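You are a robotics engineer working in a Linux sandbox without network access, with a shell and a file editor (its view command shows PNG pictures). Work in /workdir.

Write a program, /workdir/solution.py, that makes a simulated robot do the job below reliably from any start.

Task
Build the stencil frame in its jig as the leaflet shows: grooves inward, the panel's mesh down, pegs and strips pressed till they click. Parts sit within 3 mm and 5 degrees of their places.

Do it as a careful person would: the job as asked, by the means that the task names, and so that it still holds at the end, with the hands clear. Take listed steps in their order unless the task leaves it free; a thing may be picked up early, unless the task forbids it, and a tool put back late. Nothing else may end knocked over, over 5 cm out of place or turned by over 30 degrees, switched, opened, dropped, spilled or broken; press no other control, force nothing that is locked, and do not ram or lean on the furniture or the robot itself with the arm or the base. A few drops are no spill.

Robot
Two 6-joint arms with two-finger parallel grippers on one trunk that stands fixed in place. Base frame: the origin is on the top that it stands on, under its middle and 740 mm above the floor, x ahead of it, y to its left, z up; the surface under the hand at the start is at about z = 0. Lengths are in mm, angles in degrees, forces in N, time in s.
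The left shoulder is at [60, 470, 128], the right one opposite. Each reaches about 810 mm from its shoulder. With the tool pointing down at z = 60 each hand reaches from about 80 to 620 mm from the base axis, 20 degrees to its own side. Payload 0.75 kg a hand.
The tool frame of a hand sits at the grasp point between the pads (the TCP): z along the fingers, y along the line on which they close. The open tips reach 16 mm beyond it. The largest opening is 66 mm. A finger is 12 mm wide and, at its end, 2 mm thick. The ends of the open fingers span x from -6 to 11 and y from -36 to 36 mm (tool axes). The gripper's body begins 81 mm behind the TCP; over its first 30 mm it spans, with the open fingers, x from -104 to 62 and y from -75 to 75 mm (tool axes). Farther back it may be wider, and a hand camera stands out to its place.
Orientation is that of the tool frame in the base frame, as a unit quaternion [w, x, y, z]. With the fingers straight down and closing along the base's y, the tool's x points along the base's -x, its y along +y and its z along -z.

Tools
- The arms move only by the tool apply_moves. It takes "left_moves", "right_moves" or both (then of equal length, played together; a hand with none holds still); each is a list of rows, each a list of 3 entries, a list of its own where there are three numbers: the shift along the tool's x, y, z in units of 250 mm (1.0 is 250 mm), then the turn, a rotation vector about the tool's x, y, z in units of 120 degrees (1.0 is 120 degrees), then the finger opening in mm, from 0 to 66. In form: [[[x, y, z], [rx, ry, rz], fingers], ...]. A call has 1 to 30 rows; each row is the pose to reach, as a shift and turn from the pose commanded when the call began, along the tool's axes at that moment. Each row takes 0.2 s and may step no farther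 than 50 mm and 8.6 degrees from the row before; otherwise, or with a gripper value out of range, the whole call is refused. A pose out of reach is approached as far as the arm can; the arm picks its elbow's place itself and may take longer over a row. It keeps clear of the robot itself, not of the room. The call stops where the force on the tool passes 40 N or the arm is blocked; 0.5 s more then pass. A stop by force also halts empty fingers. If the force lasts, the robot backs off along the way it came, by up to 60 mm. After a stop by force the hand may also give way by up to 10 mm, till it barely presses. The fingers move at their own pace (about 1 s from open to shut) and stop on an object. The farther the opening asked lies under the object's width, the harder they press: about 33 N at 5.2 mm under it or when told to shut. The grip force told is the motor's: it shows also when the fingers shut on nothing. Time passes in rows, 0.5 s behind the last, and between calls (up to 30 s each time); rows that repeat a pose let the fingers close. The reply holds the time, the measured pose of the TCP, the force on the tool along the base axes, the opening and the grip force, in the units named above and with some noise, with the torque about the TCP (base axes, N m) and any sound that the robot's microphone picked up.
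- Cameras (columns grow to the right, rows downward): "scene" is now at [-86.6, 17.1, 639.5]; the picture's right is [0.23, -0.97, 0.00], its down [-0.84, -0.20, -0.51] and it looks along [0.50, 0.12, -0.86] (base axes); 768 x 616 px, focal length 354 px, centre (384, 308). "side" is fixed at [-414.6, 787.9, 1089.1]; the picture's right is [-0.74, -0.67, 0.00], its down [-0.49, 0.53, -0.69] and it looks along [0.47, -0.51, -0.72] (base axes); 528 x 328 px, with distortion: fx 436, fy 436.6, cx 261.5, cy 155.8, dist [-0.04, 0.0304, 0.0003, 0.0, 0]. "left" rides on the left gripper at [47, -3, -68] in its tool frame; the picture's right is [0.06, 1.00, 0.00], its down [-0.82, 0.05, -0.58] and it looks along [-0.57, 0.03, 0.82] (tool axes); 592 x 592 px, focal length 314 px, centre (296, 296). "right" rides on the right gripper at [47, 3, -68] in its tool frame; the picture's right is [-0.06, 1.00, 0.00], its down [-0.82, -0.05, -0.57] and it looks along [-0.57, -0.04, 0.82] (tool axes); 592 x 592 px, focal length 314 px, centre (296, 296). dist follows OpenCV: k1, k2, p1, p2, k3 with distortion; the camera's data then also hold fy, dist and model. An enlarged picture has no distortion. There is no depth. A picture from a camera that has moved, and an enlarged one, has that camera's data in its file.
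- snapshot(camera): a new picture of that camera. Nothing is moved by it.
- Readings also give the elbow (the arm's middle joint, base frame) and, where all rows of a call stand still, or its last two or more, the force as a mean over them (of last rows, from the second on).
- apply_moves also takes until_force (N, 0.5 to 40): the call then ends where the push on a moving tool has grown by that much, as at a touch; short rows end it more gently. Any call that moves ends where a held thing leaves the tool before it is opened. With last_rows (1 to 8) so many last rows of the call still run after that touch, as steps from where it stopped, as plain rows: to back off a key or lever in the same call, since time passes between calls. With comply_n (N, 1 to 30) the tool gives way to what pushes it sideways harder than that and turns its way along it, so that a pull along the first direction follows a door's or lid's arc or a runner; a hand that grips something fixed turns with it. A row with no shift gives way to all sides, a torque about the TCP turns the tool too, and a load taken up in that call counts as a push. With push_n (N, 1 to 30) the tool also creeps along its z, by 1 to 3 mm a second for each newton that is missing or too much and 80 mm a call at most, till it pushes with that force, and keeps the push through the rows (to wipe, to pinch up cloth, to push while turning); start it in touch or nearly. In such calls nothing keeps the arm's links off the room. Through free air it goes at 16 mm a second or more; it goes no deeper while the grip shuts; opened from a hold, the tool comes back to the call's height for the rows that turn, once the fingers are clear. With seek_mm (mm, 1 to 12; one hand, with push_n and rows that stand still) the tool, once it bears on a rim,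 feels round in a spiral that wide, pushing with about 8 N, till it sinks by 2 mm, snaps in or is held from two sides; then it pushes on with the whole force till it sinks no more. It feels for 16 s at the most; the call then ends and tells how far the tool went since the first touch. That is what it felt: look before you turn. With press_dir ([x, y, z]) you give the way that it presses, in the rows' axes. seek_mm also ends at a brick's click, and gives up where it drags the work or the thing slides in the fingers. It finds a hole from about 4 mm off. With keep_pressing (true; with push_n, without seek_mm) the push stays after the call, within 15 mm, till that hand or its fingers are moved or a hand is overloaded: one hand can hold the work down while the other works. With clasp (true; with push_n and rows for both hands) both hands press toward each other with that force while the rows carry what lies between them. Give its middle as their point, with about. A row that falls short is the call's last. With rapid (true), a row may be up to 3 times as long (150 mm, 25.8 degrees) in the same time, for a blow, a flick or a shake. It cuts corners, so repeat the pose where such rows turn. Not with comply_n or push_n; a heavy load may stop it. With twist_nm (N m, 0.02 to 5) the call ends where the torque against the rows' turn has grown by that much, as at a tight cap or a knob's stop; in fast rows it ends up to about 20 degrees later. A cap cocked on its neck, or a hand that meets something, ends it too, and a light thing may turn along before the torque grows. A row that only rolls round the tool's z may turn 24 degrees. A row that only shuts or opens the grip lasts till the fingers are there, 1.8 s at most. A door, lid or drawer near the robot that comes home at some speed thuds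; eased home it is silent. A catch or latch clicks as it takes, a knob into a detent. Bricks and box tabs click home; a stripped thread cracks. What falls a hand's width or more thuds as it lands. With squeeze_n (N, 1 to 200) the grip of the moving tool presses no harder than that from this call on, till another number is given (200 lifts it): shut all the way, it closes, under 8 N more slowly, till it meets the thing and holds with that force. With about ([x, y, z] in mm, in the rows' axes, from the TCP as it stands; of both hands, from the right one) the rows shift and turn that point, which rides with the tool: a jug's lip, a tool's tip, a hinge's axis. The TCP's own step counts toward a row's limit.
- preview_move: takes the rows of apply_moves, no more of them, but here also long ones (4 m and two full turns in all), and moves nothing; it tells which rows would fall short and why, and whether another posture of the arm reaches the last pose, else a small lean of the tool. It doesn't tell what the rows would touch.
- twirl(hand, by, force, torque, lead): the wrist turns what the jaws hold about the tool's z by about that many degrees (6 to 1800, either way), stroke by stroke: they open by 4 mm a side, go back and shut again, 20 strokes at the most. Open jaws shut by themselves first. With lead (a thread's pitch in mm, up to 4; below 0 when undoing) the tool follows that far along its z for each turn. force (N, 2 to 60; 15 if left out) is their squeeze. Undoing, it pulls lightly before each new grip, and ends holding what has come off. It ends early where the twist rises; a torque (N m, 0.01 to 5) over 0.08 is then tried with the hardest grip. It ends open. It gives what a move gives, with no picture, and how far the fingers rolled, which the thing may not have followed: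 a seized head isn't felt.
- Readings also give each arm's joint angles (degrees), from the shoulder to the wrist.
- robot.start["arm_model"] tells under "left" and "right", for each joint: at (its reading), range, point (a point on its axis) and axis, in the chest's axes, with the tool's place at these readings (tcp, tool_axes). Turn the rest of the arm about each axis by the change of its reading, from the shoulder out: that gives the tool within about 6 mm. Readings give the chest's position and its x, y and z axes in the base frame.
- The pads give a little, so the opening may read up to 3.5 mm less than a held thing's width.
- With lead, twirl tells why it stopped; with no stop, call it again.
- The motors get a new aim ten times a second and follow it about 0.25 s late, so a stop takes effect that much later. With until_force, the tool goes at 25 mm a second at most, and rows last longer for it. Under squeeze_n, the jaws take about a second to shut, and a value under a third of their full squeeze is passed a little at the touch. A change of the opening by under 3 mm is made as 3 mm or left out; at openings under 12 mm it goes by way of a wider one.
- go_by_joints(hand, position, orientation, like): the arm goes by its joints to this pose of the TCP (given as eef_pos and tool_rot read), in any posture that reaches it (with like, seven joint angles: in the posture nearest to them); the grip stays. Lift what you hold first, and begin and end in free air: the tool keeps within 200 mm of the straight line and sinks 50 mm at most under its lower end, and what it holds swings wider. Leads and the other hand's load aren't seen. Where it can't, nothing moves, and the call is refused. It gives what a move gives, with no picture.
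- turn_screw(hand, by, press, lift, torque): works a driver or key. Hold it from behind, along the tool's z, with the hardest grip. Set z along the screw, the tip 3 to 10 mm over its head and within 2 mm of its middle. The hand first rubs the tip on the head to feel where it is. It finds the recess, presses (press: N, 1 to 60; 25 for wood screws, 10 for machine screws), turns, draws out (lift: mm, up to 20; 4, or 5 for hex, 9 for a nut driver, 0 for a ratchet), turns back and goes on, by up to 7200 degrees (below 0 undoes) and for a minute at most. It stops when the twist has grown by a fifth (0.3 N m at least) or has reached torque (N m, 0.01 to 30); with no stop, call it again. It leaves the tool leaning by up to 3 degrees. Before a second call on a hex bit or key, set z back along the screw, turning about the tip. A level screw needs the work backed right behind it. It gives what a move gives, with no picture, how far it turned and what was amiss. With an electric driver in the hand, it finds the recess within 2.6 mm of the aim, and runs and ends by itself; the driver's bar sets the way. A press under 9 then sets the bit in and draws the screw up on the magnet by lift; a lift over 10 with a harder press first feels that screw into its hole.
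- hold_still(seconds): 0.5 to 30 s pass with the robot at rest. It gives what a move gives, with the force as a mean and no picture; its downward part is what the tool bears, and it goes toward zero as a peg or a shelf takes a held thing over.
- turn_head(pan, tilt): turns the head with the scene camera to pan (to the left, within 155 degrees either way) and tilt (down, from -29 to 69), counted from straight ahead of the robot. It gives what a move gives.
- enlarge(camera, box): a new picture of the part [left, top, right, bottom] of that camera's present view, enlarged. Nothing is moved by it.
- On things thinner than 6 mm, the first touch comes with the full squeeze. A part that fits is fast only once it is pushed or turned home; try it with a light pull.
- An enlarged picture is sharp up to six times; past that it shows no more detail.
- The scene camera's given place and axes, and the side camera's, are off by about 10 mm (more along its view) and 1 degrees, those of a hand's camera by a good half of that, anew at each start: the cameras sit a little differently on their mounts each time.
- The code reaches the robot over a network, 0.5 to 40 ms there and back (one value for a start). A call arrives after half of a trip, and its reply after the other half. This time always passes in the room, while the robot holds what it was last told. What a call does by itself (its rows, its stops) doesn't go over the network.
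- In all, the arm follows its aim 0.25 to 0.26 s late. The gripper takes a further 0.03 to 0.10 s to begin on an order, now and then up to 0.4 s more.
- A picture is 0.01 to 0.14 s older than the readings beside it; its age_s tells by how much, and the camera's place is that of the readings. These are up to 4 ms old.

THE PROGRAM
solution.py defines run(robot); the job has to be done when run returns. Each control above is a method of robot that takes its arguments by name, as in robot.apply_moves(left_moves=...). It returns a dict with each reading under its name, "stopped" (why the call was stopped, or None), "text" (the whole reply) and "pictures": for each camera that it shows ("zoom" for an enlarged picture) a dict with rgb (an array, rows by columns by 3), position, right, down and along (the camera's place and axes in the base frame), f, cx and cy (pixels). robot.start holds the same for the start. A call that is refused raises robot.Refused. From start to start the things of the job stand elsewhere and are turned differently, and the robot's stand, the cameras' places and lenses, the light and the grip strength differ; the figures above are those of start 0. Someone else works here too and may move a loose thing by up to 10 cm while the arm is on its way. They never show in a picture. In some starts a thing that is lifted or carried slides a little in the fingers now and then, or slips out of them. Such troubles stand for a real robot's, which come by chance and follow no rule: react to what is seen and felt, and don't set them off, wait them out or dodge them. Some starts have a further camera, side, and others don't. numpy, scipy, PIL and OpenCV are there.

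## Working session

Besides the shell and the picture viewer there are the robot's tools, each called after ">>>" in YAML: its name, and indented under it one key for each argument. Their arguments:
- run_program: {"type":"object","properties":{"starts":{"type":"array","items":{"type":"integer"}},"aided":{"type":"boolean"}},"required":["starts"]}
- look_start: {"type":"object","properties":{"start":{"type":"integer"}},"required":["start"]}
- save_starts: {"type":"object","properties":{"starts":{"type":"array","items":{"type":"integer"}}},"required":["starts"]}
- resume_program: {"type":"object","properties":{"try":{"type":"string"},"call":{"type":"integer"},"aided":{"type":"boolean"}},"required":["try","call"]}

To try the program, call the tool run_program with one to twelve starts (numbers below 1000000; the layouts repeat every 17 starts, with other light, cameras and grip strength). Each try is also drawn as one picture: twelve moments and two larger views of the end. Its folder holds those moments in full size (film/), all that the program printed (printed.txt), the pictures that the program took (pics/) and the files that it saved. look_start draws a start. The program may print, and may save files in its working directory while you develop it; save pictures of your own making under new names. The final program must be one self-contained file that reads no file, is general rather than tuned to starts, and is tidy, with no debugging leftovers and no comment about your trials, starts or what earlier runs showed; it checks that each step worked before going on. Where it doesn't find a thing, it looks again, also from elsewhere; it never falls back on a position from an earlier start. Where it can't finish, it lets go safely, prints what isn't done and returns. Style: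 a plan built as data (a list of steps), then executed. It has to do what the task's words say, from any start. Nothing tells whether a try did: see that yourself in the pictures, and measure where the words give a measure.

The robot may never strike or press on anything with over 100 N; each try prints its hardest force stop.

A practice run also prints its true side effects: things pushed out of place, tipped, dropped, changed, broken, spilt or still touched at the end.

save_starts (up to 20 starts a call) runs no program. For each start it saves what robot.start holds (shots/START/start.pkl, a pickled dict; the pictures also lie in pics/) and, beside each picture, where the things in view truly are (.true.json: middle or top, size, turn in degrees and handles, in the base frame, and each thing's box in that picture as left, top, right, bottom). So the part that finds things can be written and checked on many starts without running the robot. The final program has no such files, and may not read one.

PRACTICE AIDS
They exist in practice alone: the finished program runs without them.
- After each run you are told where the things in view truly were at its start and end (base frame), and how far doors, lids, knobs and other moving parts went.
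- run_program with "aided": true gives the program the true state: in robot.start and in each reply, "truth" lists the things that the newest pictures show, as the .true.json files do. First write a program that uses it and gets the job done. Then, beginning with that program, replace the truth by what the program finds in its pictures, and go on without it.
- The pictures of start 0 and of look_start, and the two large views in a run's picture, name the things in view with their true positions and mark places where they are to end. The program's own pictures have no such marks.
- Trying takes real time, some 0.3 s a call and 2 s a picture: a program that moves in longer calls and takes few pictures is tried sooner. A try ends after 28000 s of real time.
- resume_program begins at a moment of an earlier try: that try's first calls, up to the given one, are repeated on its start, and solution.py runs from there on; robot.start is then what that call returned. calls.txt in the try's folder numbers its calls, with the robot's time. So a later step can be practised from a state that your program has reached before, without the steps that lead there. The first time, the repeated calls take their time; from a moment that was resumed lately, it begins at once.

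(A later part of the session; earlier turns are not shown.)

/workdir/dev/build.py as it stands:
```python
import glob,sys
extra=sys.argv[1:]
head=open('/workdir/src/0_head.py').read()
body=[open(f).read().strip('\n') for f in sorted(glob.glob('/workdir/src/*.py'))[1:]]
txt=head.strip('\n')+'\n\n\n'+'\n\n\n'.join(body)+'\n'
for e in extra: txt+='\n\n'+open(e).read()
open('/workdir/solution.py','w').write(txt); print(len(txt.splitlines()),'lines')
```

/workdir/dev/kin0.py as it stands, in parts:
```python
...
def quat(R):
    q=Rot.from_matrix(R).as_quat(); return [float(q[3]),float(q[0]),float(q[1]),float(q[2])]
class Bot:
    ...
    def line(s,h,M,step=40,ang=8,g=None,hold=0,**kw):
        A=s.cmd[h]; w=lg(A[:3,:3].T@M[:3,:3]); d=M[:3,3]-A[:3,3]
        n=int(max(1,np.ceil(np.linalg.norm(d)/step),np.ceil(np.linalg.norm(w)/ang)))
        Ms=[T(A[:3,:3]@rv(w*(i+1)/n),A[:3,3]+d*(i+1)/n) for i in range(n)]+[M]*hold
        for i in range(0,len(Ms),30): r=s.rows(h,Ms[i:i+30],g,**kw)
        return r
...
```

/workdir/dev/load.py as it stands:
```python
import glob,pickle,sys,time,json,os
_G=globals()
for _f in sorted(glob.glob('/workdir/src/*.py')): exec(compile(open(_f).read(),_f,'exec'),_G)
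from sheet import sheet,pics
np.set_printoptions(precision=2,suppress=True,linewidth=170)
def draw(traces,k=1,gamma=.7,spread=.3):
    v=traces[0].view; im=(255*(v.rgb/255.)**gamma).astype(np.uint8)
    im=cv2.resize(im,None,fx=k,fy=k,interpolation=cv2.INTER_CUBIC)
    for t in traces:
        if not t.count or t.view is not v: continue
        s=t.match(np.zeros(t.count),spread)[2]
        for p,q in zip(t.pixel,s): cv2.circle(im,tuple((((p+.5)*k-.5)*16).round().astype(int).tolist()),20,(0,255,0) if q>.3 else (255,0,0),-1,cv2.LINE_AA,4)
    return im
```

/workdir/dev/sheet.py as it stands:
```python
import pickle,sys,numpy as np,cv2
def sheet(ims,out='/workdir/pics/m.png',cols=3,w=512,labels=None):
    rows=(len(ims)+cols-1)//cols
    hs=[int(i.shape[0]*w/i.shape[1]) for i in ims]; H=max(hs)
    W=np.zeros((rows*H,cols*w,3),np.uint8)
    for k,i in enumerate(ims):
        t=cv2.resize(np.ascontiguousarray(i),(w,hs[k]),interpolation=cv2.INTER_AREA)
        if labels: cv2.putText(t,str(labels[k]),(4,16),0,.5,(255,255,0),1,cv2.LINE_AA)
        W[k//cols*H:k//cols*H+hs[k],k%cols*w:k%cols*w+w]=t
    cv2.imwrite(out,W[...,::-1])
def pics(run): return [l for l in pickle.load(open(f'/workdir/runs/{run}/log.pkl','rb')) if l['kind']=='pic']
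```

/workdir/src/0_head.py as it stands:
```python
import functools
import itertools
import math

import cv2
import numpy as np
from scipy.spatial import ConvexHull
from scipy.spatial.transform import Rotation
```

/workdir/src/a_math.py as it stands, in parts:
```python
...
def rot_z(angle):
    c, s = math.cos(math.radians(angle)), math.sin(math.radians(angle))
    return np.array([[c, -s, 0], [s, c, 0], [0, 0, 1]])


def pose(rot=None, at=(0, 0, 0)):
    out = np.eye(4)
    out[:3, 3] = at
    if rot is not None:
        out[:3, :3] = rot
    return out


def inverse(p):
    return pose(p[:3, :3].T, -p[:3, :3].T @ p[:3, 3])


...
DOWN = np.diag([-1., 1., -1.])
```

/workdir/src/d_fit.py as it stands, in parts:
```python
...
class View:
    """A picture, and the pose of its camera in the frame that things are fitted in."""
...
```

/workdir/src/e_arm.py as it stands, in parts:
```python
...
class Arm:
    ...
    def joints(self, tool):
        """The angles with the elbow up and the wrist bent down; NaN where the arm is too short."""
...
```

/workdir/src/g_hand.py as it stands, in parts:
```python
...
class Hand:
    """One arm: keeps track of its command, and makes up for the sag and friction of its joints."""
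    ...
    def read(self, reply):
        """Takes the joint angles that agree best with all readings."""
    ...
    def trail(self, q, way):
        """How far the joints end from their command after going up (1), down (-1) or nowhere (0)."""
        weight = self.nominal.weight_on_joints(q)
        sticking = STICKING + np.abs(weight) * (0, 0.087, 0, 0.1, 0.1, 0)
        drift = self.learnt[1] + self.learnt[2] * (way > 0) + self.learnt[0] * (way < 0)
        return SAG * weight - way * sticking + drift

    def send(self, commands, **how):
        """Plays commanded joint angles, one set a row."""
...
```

>>> run_program:
  starts: [3]

```text
start 3: the program ran to its end; ended at 358 s after 483 calls; force stops 0; side effects: none; picture: runs/013_start3/film.png
truly, at the start (base frame, mm): long frame bar middle [136.0, 291.0, 16.0], turned -160.0 degrees; short frame bar middle [448.0, -265.0, 19.0], turned -90.0 degrees; long frame bar middle [299.0, 330.0, 19.0], turned -90.0 degrees; short frame bar middle [510.0, -265.0, 19.0], turned -90.0 degrees; stencil panel middle [476.0, 333.0, 19.0], turned -3.0 degrees; corner peg middle [201.0, -110.0, 12.0], turned -167.0 degrees; corner peg middle [469.0, -398.0, 18.0], turned 150.0 degrees; corner peg middle [271.0, -450.0, 9.0], turned -92.0 degrees; corner peg middle [236.0, -427.0, 15.0], turned -13.0 degrees; locking strip middle [295.0, -205.0, 21.0], turned -90.0 degrees; locking strip middle [340.0, -442.0, 8.0], turned 133.0 degrees; locking strip middle [158.0, -235.0, 9.0], turned 25.0 degrees; locking strip middle [342.0, -325.0, 21.0], turned -90.0 degrees; locking strip middle [576.0, -248.0, 9.0], turned 91.0 degrees; locking strip middle [158.0, -358.0, 9.0], turned 9.0 degrees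; frame jig middle [370.0, 30.0, 21.0], turned -90.0 degrees
truly, at the end (base frame, mm): long frame bar middle [136.0, 291.0, 16.0], turned -160.0 degrees; short frame bar middle [448.0, -265.0, 19.0], turned -90.0 degrees; long frame bar middle [299.0, 330.0, 19.0], turned -90.0 degrees; short frame bar middle [510.0, -265.0, 19.0], turned -90.0 degrees; stencil panel middle [476.0, 333.0, 19.0], turned -3.0 degrees; corner peg middle [201.0, -110.0, 12.0], turned -167.0 degrees; corner peg middle [469.0, -398.0, 18.0], turned 150.0 degrees; corner peg middle [271.0, -450.0, 9.0], turned -92.0 degrees; corner peg middle [236.0, -427.0, 15.0], turned -13.0 degrees; locking strip middle [295.0, -205.0, 21.0], turned -90.0 degrees; locking strip middle [340.0, -442.0, 8.0], turned 133.0 degrees; locking strip middle [158.0, -235.0, 9.0], turned 25.0 degrees; locking strip middle [342.0, -325.0, 21.0], turned -90.0 degrees; locking strip middle [576.0, -248.0, 9.0], turned 91.0 degrees; locking strip middle [158.0, -358.0, 9.0], turned 9.0 degrees; frame jig middle [370.0, 30.0, 21.0], turned -90.0 degrees
```

```bash
cd /workdir/dev && cat > plot.py <<'EOF'
import numpy as np,cv2
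def panel(series,xr,yr,title='',W=420,H=300,grid=.2):
    im=np.full((H,W,3),255,np.uint8); X=lambda x:int((x-xr[0])/(xr[1]-xr[0])*W); Y=lambda y:int(H-(y-yr[0])/(yr[1]-yr[0])*H)
    for g in np.arange(np.ceil(xr[0]/grid),xr[1]/grid): cv2.line(im,(X(g*grid),0),(X(g*grid),H),(120,)*3 if g==0 else (225,)*3)
    for g in np.arange(np.ceil(yr[0]/grid),yr[1]/grid): cv2.line(im,(0,Y(g*grid)),(W,Y(g*grid)),(120,)*3 if g==0 else (225,)*3)
    for (x,y),c in zip(series,[(220,0,0),(0,0,220),(0,150,0),(200,120,0)]):
        for a,b in zip(x,y): cv2.circle(im,(X(a),Y(b)),2,c,-1)
    cv2.putText(im,title,(4,14),0,.45,(0,0,0)); return im
EOF
python3 - <<'EOF'
from load import *
from plot import panel
o=np.array(pickle.load(open('../runs/013_start3/log.pkl','rb'))); ims=[]
for j in range(6):
    S=[]
    for half in (o[:120],o[120:]):
        m=half[:,1,j]!=0; S.append((half[m,1,j],half[m,2,j]-half[m,0,j]-half[m,1,j]))
    ims.append(panel(S,(-1.7,1.7),(-.8,.8),f'joint {j}: error vs wanted step, grid .2'))
    m=o[:,1,j]==0; print(j,'unintended',(o[m,2,j]-o[m,0,j]).std())
sheet(ims,w=420)
EOF
```

```text
0 unintended 0.0613422895452994
1 unintended 0.10318817838556016
2 unintended 0.5997656194184419
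3 unintended 0.08847409898105832
4 unintended 0.3230180845346385
5 unintended 0.10528916195084398
```

View /workdir/pics/m.png

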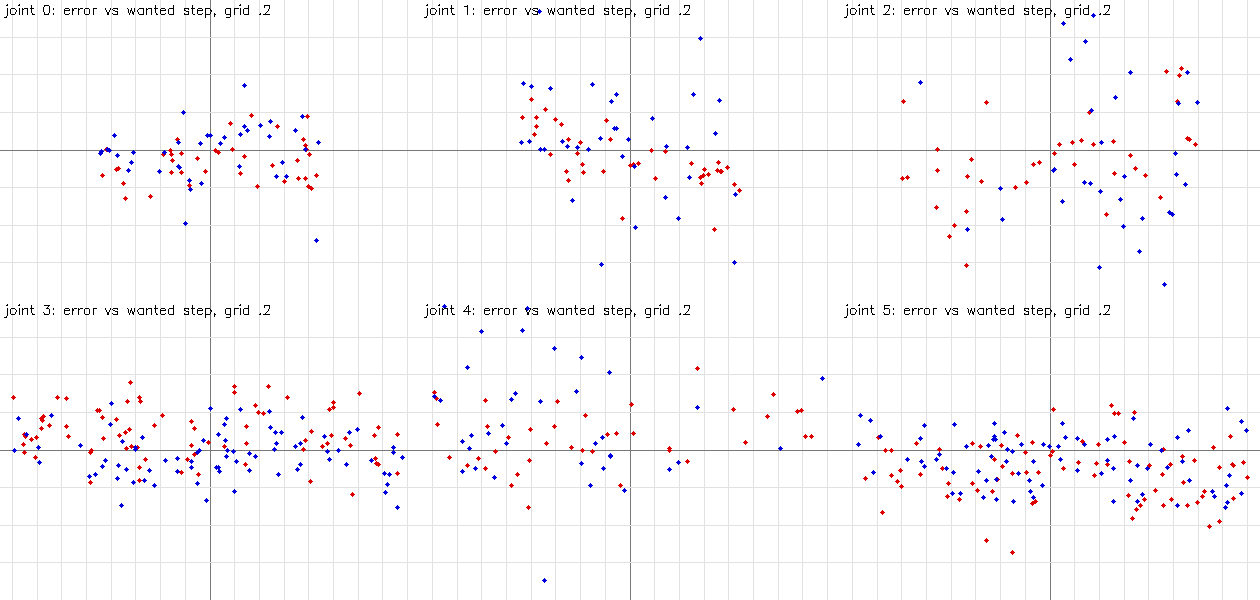

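```bash
cd /workdir/dev && python3 - <<'EOF'
from load import *
o=np.array(pickle.load(open('../runs/013_start3/log.pkl','rb')))
for r in (range(30,42),range(150,168)):
  for k in r:
    a,d,b,c=o[k]; print(k,a[[1,2,4]],'want',d[[1,2,4]],'got',(b-a)[[1,2,4]],'play',(b-c)[[1,2,4]],'relax',(o[k+1,0]-b)[[1,2,4]])
EOF
```

```text
30 [13.91 92.74 75.42] want [-0.   -0.   -0.68] got [ 0.03 -0.01 -0.65] play [1.24 0.38 0.33] relax [-0.02  0.03 -0.04]
31 [13.93 92.76 74.73] want [-0.43 -0.    0.  ] got [-0.44  0.05 -0.02] play [ 2.31  0.44 -0.03] relax [-0.02 -0.02 -0.01]
32 [13.47 92.79 74.69] want [-0.    0.51 -0.  ] got [0.   0.56 0.06] play [ 1.21 -0.14  0.05] relax [ 0.02 -0.03  0.18]
33 [13.5  93.32 74.93] want [-0.   -0.   -0.91] got [-0.    0.04 -1.04] play [1.2  0.44 0.16] relax [ 0.   -0.04  0.05]
34 [13.5  93.32 73.93] want [-0.15 -0.    0.  ] got [-0.1  -0.02  0.16] play [2.38 0.37 0.15] relax [-0.01  0.    0.02]
35 [13.39 93.3  74.11] want [-0.   -0.68  0.  ] got [-0.01 -1.29  0.5 ] play [1.2  0.36 0.5 ] relax [ 0.02 -0.11  0.09]
36 [13.4 91.9 74.7] want [-0.    0.    0.32] got [0.01 0.01 0.31] play [ 1.22  0.41 -0.31] relax [ 0.01 -0.04  0.27]
37 [13.42 91.88 75.28] want [-0.5  0.   0. ] got [-0.45  0.13 -0.07] play [ 2.37  0.52 -0.07] relax [-0.03 -0.02 -0.04]
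38 [12.95 91.98 75.18] want [0.   0.69 0.  ] got [0.01 0.59 0.11] play [ 1.21 -0.28  0.11] relax [0.   0.15 0.1 ]
39 [12.96 92.73 75.4 ] want [-0.   -0.    0.55] got [ 0.03 -0.05  0.98] play [1.23 0.34 0.12] relax [-0.01  0.01  0.01]
40 [12.99 92.68 76.38] want [ 0.07 -0.   -0.  ] got [-0.01 -0.03  0.07] play [0.01 0.36 0.06] relax [0.   0.02 0.03]
41 [12.98 92.68 76.49] want [-0.    0.77 -0.  ] got [-0.01  0.63 -0.06] play [ 1.18 -0.33 -0.08] relax [0.03 0.   0.18]
150 [43.04 42.92 96.38] want [ 0.    0.   -1.25] got [-0.01  0.05 -1.35] play [1.71 0.46 0.19] relax [ 0.06 -0.24  0.3 ]
151 [43.09 42.73 95.33] want [-0.13 -0.   -0.  ] got [-0.01 -0.36  0.45] play [3.16 0.05 0.44] relax [ 0.06 -0.03  0.22]
152 [43.13 42.34 95.99] want [-0.    0.98 -0.  ] got [-0.22  1.86 -0.41] play [ 1.5   0.71 -0.43] relax [ 0.    0.09 -0.1 ]
153 [42.92 44.3  95.48] want [-0.   -0.   -1.36] got [ 0.03  0.07 -1.47] play [1.75 0.48 0.18] relax [ 0.01  0.19 -0.21]
154 [42.96 44.56 93.8 ] want [-0.81 -0.   -0.  ] got [-0.77  0.03  0.17] play [3.08 0.44 0.17] relax [0.06 0.08 0.04]
155 [42.25 44.68 94.01] want [ 0.   -1.05  0.  ] got [ 0.02 -0.69  0.07] play [1.73 1.35 0.07] relax [-0.04  0.43 -0.29]
156 [42.24 44.42 93.79] want [ 0.   -0.   -1.53] got [ 0.   -0.04 -1.27] play [1.72 0.38 0.57] relax [ 0.01 -0.03  0.14]
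157 [42.25 44.35 92.67] want [ 0.85 -0.    0.  ] got [ 0.61  0.2  -0.31] play [ 0.15  0.6  -0.31] relax [ 0.27 -0.04  0.13]
158 [43.14 44.51 92.49] want [ 0.  -0.4  0. ] got [ 0.09 -0.61 -0.  ] play [ 1.82  0.78 -0.  ] relax [-0.04 -0.02 -0.01]
159 [43.19 43.88 92.48] want [-0.   -0.    1.22] got [ 0.01 -0.06  1.22] play [ 1.74  0.35 -0.3 ] relax [-0.04  0.18 -0.24]
160 [43.16 43.99 93.46] want [ 0.52 -0.    0.  ] got [ 0.82 -0.34  0.49] play [0.69 0.07 0.48] relax [ 0.02 -0.23  0.36]
161 [44.   43.43 94.31] want [0.  1.2 0. ] got [-0.13  1.45 -0.11] play [ 1.6   0.08 -0.13] relax [ 0.04 -0.09  0.17]
162 [43.91 44.79 94.37] want [-0.   -0.   -1.28] got [-0.01 -0.02 -1.21] play [1.72 0.38 0.37] relax [ 0.03 -0.06 -0.09]
163 [43.93 44.7  93.07] want [ 0.72 -0.    0.  ] got [ 0.99 -0.24  0.28] play [0.66 0.17 0.26] relax [0.02 0.06 0.24]
164 [44.93 44.52 93.59] want [-0.   -0.66  0.  ] got [ 0.07 -1.09  0.14] play [1.81 0.56 0.12] relax [-0.01  0.02 -0.07]
165 [44.99 43.45 93.66] want [-0.   -0.    0.32] got [0.01 0.05 0.22] play [ 1.75  0.46 -0.42] relax [-0.02  0.11 -0.16]
166 [44.99 43.61 93.71] want [-0.69 -0.    0.  ] got [-0.69 -0.01 -0.02] play [ 3.07  0.4  -0.03] relax [-0.19  0.08 -0.13]
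167 [44.11 43.67 93.56] want [-0.   -0.38  0.  ] got [ 0.02 -0.75  0.04] play [1.75 0.62 0.04] relax [-0.02  0.04 -0.16]
```

```bash
cd /workdir && cat > exp/steps.py <<'EOF'
import sys,pickle,time; sys.path.insert(0,'/workdir/dev'); import kin0
def goj(h,M):
    q=h.nominal.joints(M)
    h.read(h.robot.go_by_joints(hand=h.name,position=M[:3,3].tolist(),orientation=kin0.quat(M[:3,:3]),like=np.insert(q*h.signs,2,0).tolist())); h.command=M.copy()
def run(robot):
    np.set_printoptions(precision=2,suppress=True,linewidth=170)
    H={n:Hand(robot,n) for n in('left','right')}; rng=np.random.default_rng(0); out=[]
    goj(H['left'],pose(rot_z(15)@DOWN,[311,537,300])); h=H['right']; Z=np.zeros(6)
    goj(h,pose(rot_z(30)@DOWN,[400,-40,130]))
    for j,d in [(4,-1.2),(None,0),(2,1),(None,0),(1,-.5),(None,0),(4,1.2),(None,0),(2,-1),(None,0),(1,.5),(None,0)]:
        a=h.q.copy(); D=np.zeros(6)
        if j is not None: D[j]=d
        c=a+D-h.trail(a+D,np.sign(D)); h.send([c]); t=h.reply['clock']; print('step',j,d)
        print('   0.0',(h.q-a)[[1,2,4]],h.reply['right_eef_pos'])
        for k in range(5):
            time.sleep([.05,.05,.1,.3,1][k]); h.read(robot.snapshot(camera='side')); print('   %.1f'%(h.reply['clock']-t),(h.q-a)[[1,2,4]],h.reply['right_eef_pos'])
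    print(h.reply['text'])
EOF
python3 dev/build.py exp/steps.py
```

```text
647 lines
```

>>> run_program:
  starts: [3]

```text
start 3: the program crashed; ended at 5 s after 4 calls; force stops 0; side effects: none; picture: runs/014_start3/film.png
truly, at the start (base frame, mm): long frame bar middle [136.0, 291.0, 16.0], turned -160.0 degrees; short frame bar middle [448.0, -265.0, 19.0], turned -90.0 degrees; long frame bar middle [299.0, 330.0, 19.0], turned -90.0 degrees; short frame bar middle [510.0, -265.0, 19.0], turned -90.0 degrees; stencil panel middle [476.0, 333.0, 19.0], turned -3.0 degrees; corner peg middle [201.0, -110.0, 12.0], turned -167.0 degrees; corner peg middle [469.0, -398.0, 18.0], turned 150.0 degrees; corner peg middle [271.0, -450.0, 9.0], turned -92.0 degrees; corner peg middle [236.0, -427.0, 15.0], turned -13.0 degrees; locking strip middle [295.0, -205.0, 21.0], turned -90.0 degrees; locking strip middle [340.0, -442.0, 8.0], turned 133.0 degrees; locking strip middle [158.0, -235.0, 9.0], turned 25.0 degrees; locking strip middle [342.0, -325.0, 21.0], turned -90.0 degrees; locking strip middle [576.0, -248.0, 9.0], turned 91.0 degrees; locking strip middle [158.0, -358.0, 9.0], turned 9.0 degrees; frame jig middle [370.0, 30.0, 21.0], turned -90.0 degrees
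truly, at the end (base frame, mm): long frame bar middle [136.0, 291.0, 16.0], turned -160.0 degrees; short frame bar middle [448.0, -265.0, 19.0], turned -90.0 degrees; long frame bar middle [299.0, 330.0, 19.0], turned -90.0 degrees; short frame bar middle [510.0, -265.0, 19.0], turned -90.0 degrees; stencil panel middle [476.0, 333.0, 19.0], turned -3.0 degrees; corner peg middle [201.0, -110.0, 12.0], turned -167.0 degrees; corner peg middle [469.0, -398.0, 18.0], turned 150.0 degrees; corner peg middle [271.0, -450.0, 9.0], turned -92.0 degrees; corner peg middle [236.0, -427.0, 15.0], turned -13.0 degrees; locking strip middle [295.0, -205.0, 21.0], turned -90.0 degrees; locking strip middle [340.0, -442.0, 8.0], turned 133.0 degrees; locking strip middle [158.0, -235.0, 9.0], turned 25.0 degrees; locking strip middle [342.0, -325.0, 21.0], turned -90.0 degrees; locking strip middle [576.0, -248.0, 9.0], turned 91.0 degrees; locking strip middle [158.0, -358.0, 9.0], turned 9.0 degrees; frame jig middle [370.0, 30.0, 21.0], turned -90.0 degrees
step 4 -1.2
   0.0 [ 0.12 -0.31 -0.84] [401.1, -41.0, 122.7]
Traceback (most recent call last):
  File "solution.py", line 646, in run
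    time.sleep([.05,.05,.1,.3,1][k]); h.read(robot.snapshot(camera='side')); print('   %.1f'%(h.reply['clock']-t),(h.q-a)[[1,2,4]],h.reply['right_eef_pos'])
                                      ~~~~~~^^^^^^^^^^^^^^^^^^^^^^^^^^^^^^^
  File "solution.py", line 565, in read
    q = np.delete(reply[self.name + '_joint angles'], 2) * self.signs
                  ~~~~~^^^^^^^^^^^^^^^^^^^^^^^^^^^^^
KeyError: 'right_joint angles'
```

```bash
cd /workdir && python3 - <<'EOF'
s=open('exp/steps.py').read()
s=s[:s.index("    for j,d in")]+'''    time.sleep(2); v=View(robot.snapshot(camera='right')['pictures']['right']); h.send([h.nominal.joints(h.command)]); C=inverse(v.told)@h.tool; f=open('out.txt','w')
    for j,d in [(4,-1.2),(None,0),(2,1),(None,0),(1,-.5),(None,0),(4,1.2),(None,0),(2,-1),(None,0),(1,.5),(None,0)]:
        a=h.q.copy(); D=np.zeros(6)
        if j is not None: D[j]=d
        c=a+D-h.trail(a+D,np.sign(D)); h.send([c]); print('step',j,d,(h.q-a)[[1,2,4]],end=' ',file=f)
        for k in range(6):
            time.sleep([0,.03,.03,.1,.3,1][k]); r=robot.snapshot(camera='right'); h.q=h.nominal.joints(View(r['pictures']['right']).told@C); print((h.q-a)[[1,2,4]],end='',file=f)
        print(file=f)
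    print(r.keys(),r['text'],h.reply['text'],file=f); f.close()
'''
open('exp/steps.py','w').write(s)
EOF
python3 dev/build.py exp/steps.py
```

```text
648 lines
```

>>> run_program:
  starts: [3]

```text
start 3: the program ran to its end; ended at 36 s after 88 calls; force stops 0; side effects: none; picture: runs/015_start3/film.png
truly, at the start (base frame, mm): long frame bar middle [136.0, 291.0, 16.0], turned -160.0 degrees; short frame bar middle [448.0, -265.0, 19.0], turned -90.0 degrees; long frame bar middle [299.0, 330.0, 19.0], turned -90.0 degrees; short frame bar middle [510.0, -265.0, 19.0], turned -90.0 degrees; stencil panel middle [476.0, 333.0, 19.0], turned -3.0 degrees; corner peg middle [201.0, -110.0, 12.0], turned -167.0 degrees; corner peg middle [469.0, -398.0, 18.0], turned 150.0 degrees; corner peg middle [271.0, -450.0, 9.0], turned -92.0 degrees; corner peg middle [236.0, -427.0, 15.0], turned -13.0 degrees; locking strip middle [295.0, -205.0, 21.0], turned -90.0 degrees; locking strip middle [340.0, -442.0, 8.0], turned 133.0 degrees; locking strip middle [158.0, -235.0, 9.0], turned 25.0 degrees; locking strip middle [342.0, -325.0, 21.0], turned -90.0 degrees; locking strip middle [576.0, -248.0, 9.0], turned 91.0 degrees; locking strip middle [158.0, -358.0, 9.0], turned 9.0 degrees; frame jig middle [370.0, 30.0, 21.0], turned -90.0 degrees
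truly, at the end (base frame, mm): long frame bar middle [136.0, 291.0, 16.0], turned -160.0 degrees; short frame bar middle [448.0, -265.0, 19.0], turned -90.0 degrees; long frame bar middle [299.0, 330.0, 19.0], turned -90.0 degrees; short frame bar middle [510.0, -265.0, 19.0], turned -90.0 degrees; stencil panel middle [476.0, 333.0, 19.0], turned -3.0 degrees; corner peg middle [201.0, -110.0, 12.0], turned -167.0 degrees; corner peg middle [469.0, -398.0, 18.0], turned 150.0 degrees; corner peg middle [271.0, -450.0, 9.0], turned -92.0 degrees; corner peg middle [236.0, -427.0, 15.0], turned -13.0 degrees; locking strip middle [295.0, -205.0, 21.0], turned -90.0 degrees; locking strip middle [340.0, -442.0, 8.0], turned 133.0 degrees; locking strip middle [158.0, -235.0, 9.0], turned 25.0 degrees; locking strip middle [342.0, -325.0, 21.0], turned -90.0 degrees; locking strip middle [576.0, -248.0, 9.0], turned 91.0 degrees; locking strip middle [158.0, -358.0, 9.0], turned 9.0 degrees; frame jig middle [370.0, 30.0, 21.0], turned -90.0 degrees
```

```bash
cd /workdir && cat runs/015_start3/out.txt; sed -n 5,14p runs/015_start3/calls.txt
```

```text
step 4 -1.2 [ 0.   -0.15 -0.93] [-0.01 -0.08 -1.03][ 0.01 -0.13 -1.04][ 0.   -0.12 -1.06][-0.01 -0.1  -1.08][-0.01 -0.1  -1.08][-0.01 -0.1  -1.08]
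step None 0 [-0.03  0.05 -0.12] [ 0.07 -0.09 -0.1 ][ 0.07 -0.09 -0.1 ][ 0.07 -0.09 -0.1 ][ 0.07 -0.09 -0.1 ][ 0.07 -0.09 -0.1 ][ 0.07 -0.09 -0.1 ]
step 2 1 [-0.19  1.06  0.01] [-0.12  1.02 -0.  ][-0.12  1.12  0.01][-0.18  1.28 -0.07][-0.19  1.32 -0.07][-0.18  1.31 -0.07][-0.18  1.31 -0.07]
step None 0 [ 0.01 -0.52  0.64] [ 0.09 -0.63  0.64][ 0.12 -0.69  0.49][ 0.11 -0.7   0.4 ][ 0.04 -0.51  0.22][ 0.06 -0.56  0.22][ 0.06 -0.56  0.22]
step 1 -0.5 [-0.31  0.01  0.1 ] [-0.18 -0.17  0.18][-0.18 -0.2   0.21][-0.16 -0.28  0.28][-0.17 -0.29  0.32][-0.17 -0.29  0.32][-0.17 -0.29  0.32]
step None 0 [-0.09 -0.06  0.15] [-0.01 -0.12  0.15][ 0.01 -0.22  0.27][-0.01 -0.24  0.31][-0.04 -0.21  0.31][-0.   -0.54  0.48][ 0.03 -0.65  0.53]
step 4 1.2 [-0.14  0.13  1.33] [-0.05  0.01  1.34][-0.05  0.01  1.34][-0.05  0.01  1.34][-0.05  0.01  1.34][-0.05  0.01  1.34][-0.05  0.01  1.34]
step None 0 [-0.06  0.02  0.11] [ 0.03 -0.1   0.13][ 0.03 -0.11  0.13][ 0.04 -0.12  0.15][ 0.05 -0.13  0.16][ 0.05 -0.13  0.16][ 0.05 -0.13  0.16]
step 2 -1 [-0.02 -1.15  0.28] [ 0.05 -1.2   0.24][ 0.05 -1.2   0.24][ 0.04 -1.19  0.24][ 0.04 -1.19  0.23][ 0.04 -1.19  0.23][ 0.05 -1.22  0.25]
step None 0 [-0.08  0.31 -0.19] [ 0.    0.23 -0.19][-0.01  0.18 -0.04][0.01 0.11 0.04][0.02 0.07 0.08][0.02 0.07 0.08][0.02 0.07 0.08]
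step 1 0.5 [ 0.15  0.42 -0.47] [ 0.33  0.19 -0.37][ 0.33  0.45 -0.39][ 0.41  0.41 -0.31][ 0.53  0.22 -0.17][ 0.54  0.21 -0.16][ 0.54  0.21 -0.16]
step None 0 [-0.2   0.61 -0.36] [-0.13  0.62 -0.42][-0.11  0.65 -0.46][-0.13  0.71 -0.52][-0.11  0.67 -0.5 ][-0.11  0.67 -0.5 ][-0.11  0.67 -0.5 ]
dict_keys(['stopped', 'text', 'taken', 'pictures']) taken clock: 34.2
left_eef_pos: [315.0, 536.8, 294.4]
left_tool_rot: [-0.013, -0.13, 0.991, -0.002]
left_ft_force: [8.9, 1.4, 6.3]
left_torque: [-0.11, 0.01, 0.01]
left_grip_width: 65.9
left_grasp_force: 0.1
left_joint angles: [-14.7, -15.9, 0.0, 94.2, 0.0, 103.2, 0.2]
left_elbow: [36.1, 464.2, 433.0]
right_eef_pos: [397.8, -44.7, 124.9]
right_tool_rot: [-0.014, -0.259, 0.966, -0.009]
right_ft_force: [13.1, 16.8, 3.8]
right_torque: [-0.18, 0.19, -0.02]
right_grip_width: 65.9
right_grasp_force: 0.2
right_joint angles: [51.5, 43.7, 0.0, 42.2, 0.2, 96.0, 21.4]
right_elbow: [216.1, -274.0, 304.3]
right joints allow a turn about the tool's z of: [150.0, -190.0]
chest position: [-0.0, -0.0, 128.1]
chest axes: [[1.0, 0.0, 0.0], [0.0, 1.0, 0.0], [0.0, 0.0, 1.0]]
head pan, tilt: [-1.5, 63.4]
5 7.4 s apply_moves
6 7.4 s snapshot
7 7.5 s snapshot
8 7.6 s snapshot
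9 7.7 s snapshot
10 8.0 s snapshot
11 9.1 s snapshot
12 9.8 s apply_moves
13 9.8 s snapshot
14 9.9 s snapshot
```

```bash
cd /workdir
cat > src/h_survey.py <<'EOF'
# ---------------------------------------------------------------- finding things with the head camera

def stitched(tiles):
    """One picture out of enlarged parts of the same view."""
    f = tiles[0]['f']
    starts = [-np.array([t['cx'], t['cy']]) * f / t['f'] for t in tiles]
    low = np.floor(np.min(starts, 0))
    size = np.ceil(np.max([s + np.array(t['rgb'].shape[1::-1]) * f / t['f'] for s, t in zip(starts, tiles)], 0) - low)
    rgb = np.zeros((int(size[1]), int(size[0]), 3), np.uint8)
    for start, tile in zip(starts, tiles):
        scale = f / tile['f']
        shift = start - low + (scale - 1) / 2
        warp = np.array([[scale, 0, shift[0]], [0, scale, shift[1]]])
        cv2.warpAffine(tile['rgb'], warp, rgb.shape[1::-1], rgb, cv2.INTER_LINEAR, cv2.BORDER_TRANSPARENT)
    axes = {key: np.mean([t[key] for t in tiles], 0) for key in ('position', 'right', 'down', 'along')}
    return dict(axes, rgb=rgb, f=f, cx=-low[0], cy=-low[1])
EOF
cat >> dev/load.py <<'EOF'
def loadpic(f):
    d=json.load(open(f[:-4]+'.json')); d['rgb']=cv2.imread(f)[...,::-1].copy(); return d
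def scene_tiles(s):
    return [loadpic(f) for f in sorted(glob.glob(f'/workdir/runs/0{"09" if s<12 else "10"}_start{s}/pics/*_zoom.png'))]
def truth(s):
    T={}
    for f in glob.glob(f'/workdir/shots/{s}/pics/*.true.json'):
        for t in json.load(open(f))['things']: T[t['name'],tuple(t['centre'])]=t
    return list(T.values())
EOF
cd dev; python3 - <<'EOF'
from load import *
ims=[]
for s in (6,):
    T=scene_tiles(s); print([(t['f'],t['cx'],t['cy'],t['rgb'].shape) for t in T]); p=stitched(T); print(p['rgb'].shape); ims.append(p['rgb'])
sheet(ims,cols=1,w=1800)
EOF
```

```text
[(1587.1, 1536.0, 320.0, (616, 768, 3)), (1587.1, 1536.0, -296.0, (616, 768, 3)), (1587.1, 768.0, 320.0, (616, 768, 3)), (1587.1, 768.0, -296.0, (616, 768, 3)), (1587.1, 0.0, 320.0, (616, 768, 3)), (1587.1, 0.0, -296.0, (616, 768, 3)), (1587.1, -768.0, 320.0, (616, 768, 3)), (1587.1, -768.0, -296.0, (616, 768, 3))]
(1232, 3072, 3)
```

View /workdir/pics/m.png

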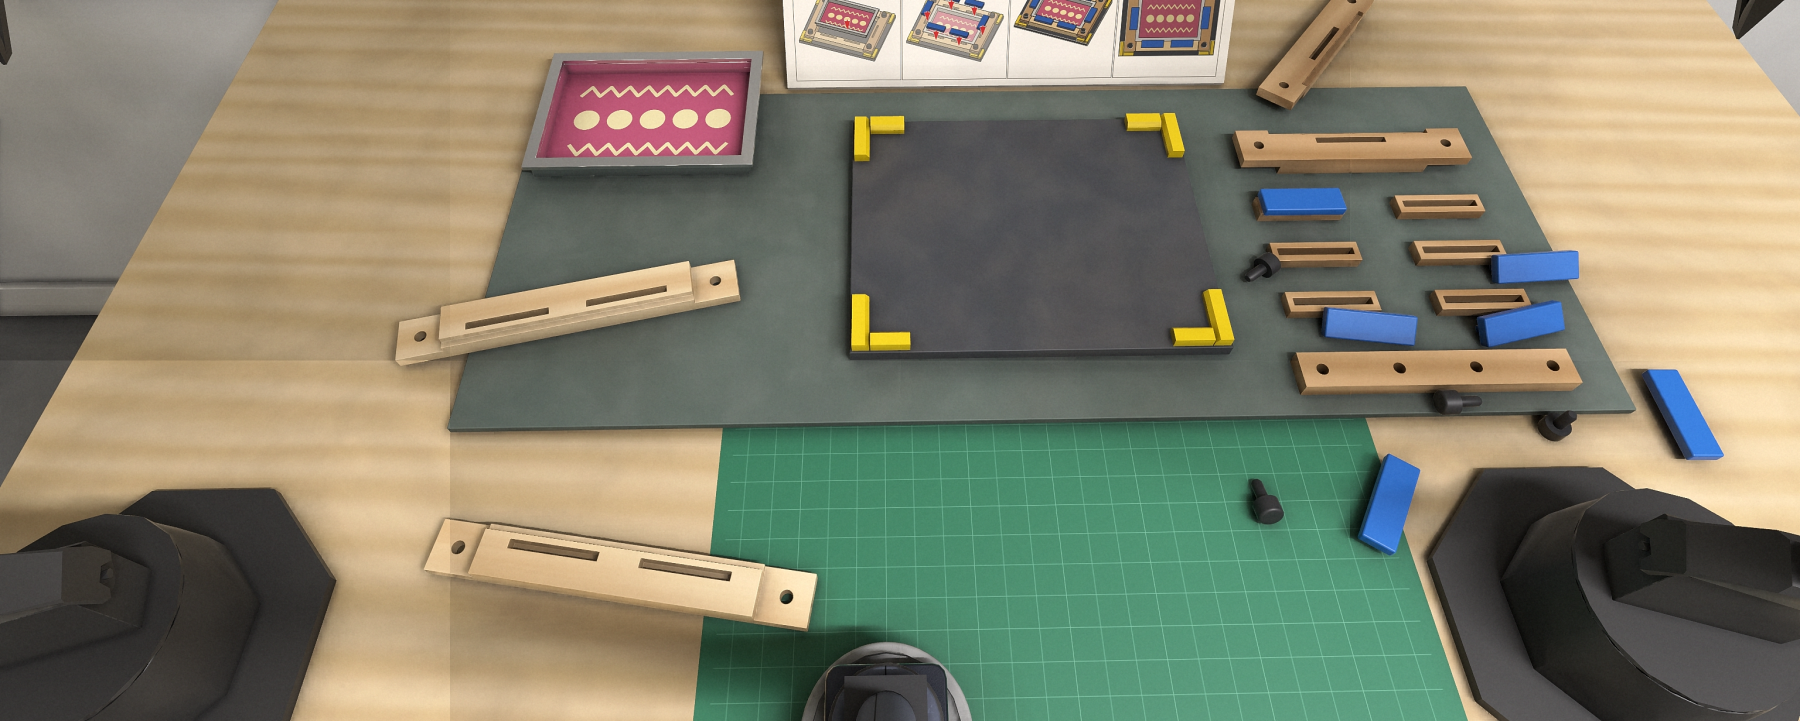

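```bash
cd /workdir && ls && wc -l src/* dev/*.py exp/*.py
```

```text
dev
exp
pics
runs
shots
solution.py
src
start0
    8 src/0_head.py
   82 src/a_math.py
  102 src/b_shape.py
   85 src/c_parts.py
  174 src/d_fit.py
   76 src/e_arm.py
   89 src/g_hand.py
   16 src/h_survey.py
   32 dev/armdata.py
   26 dev/armfit.py
   25 dev/armfit2.py
    7 dev/build.py
    2 dev/geom.py
   94 dev/geomfit.py
   61 dev/kin0.py
   22 dev/load.py
   20 dev/play.py
    8 dev/plot.py
   11 dev/sheet.py
   26 dev/stiff.py
   21 exp/servo.py
   18 exp/steps.py
 1005 total
```

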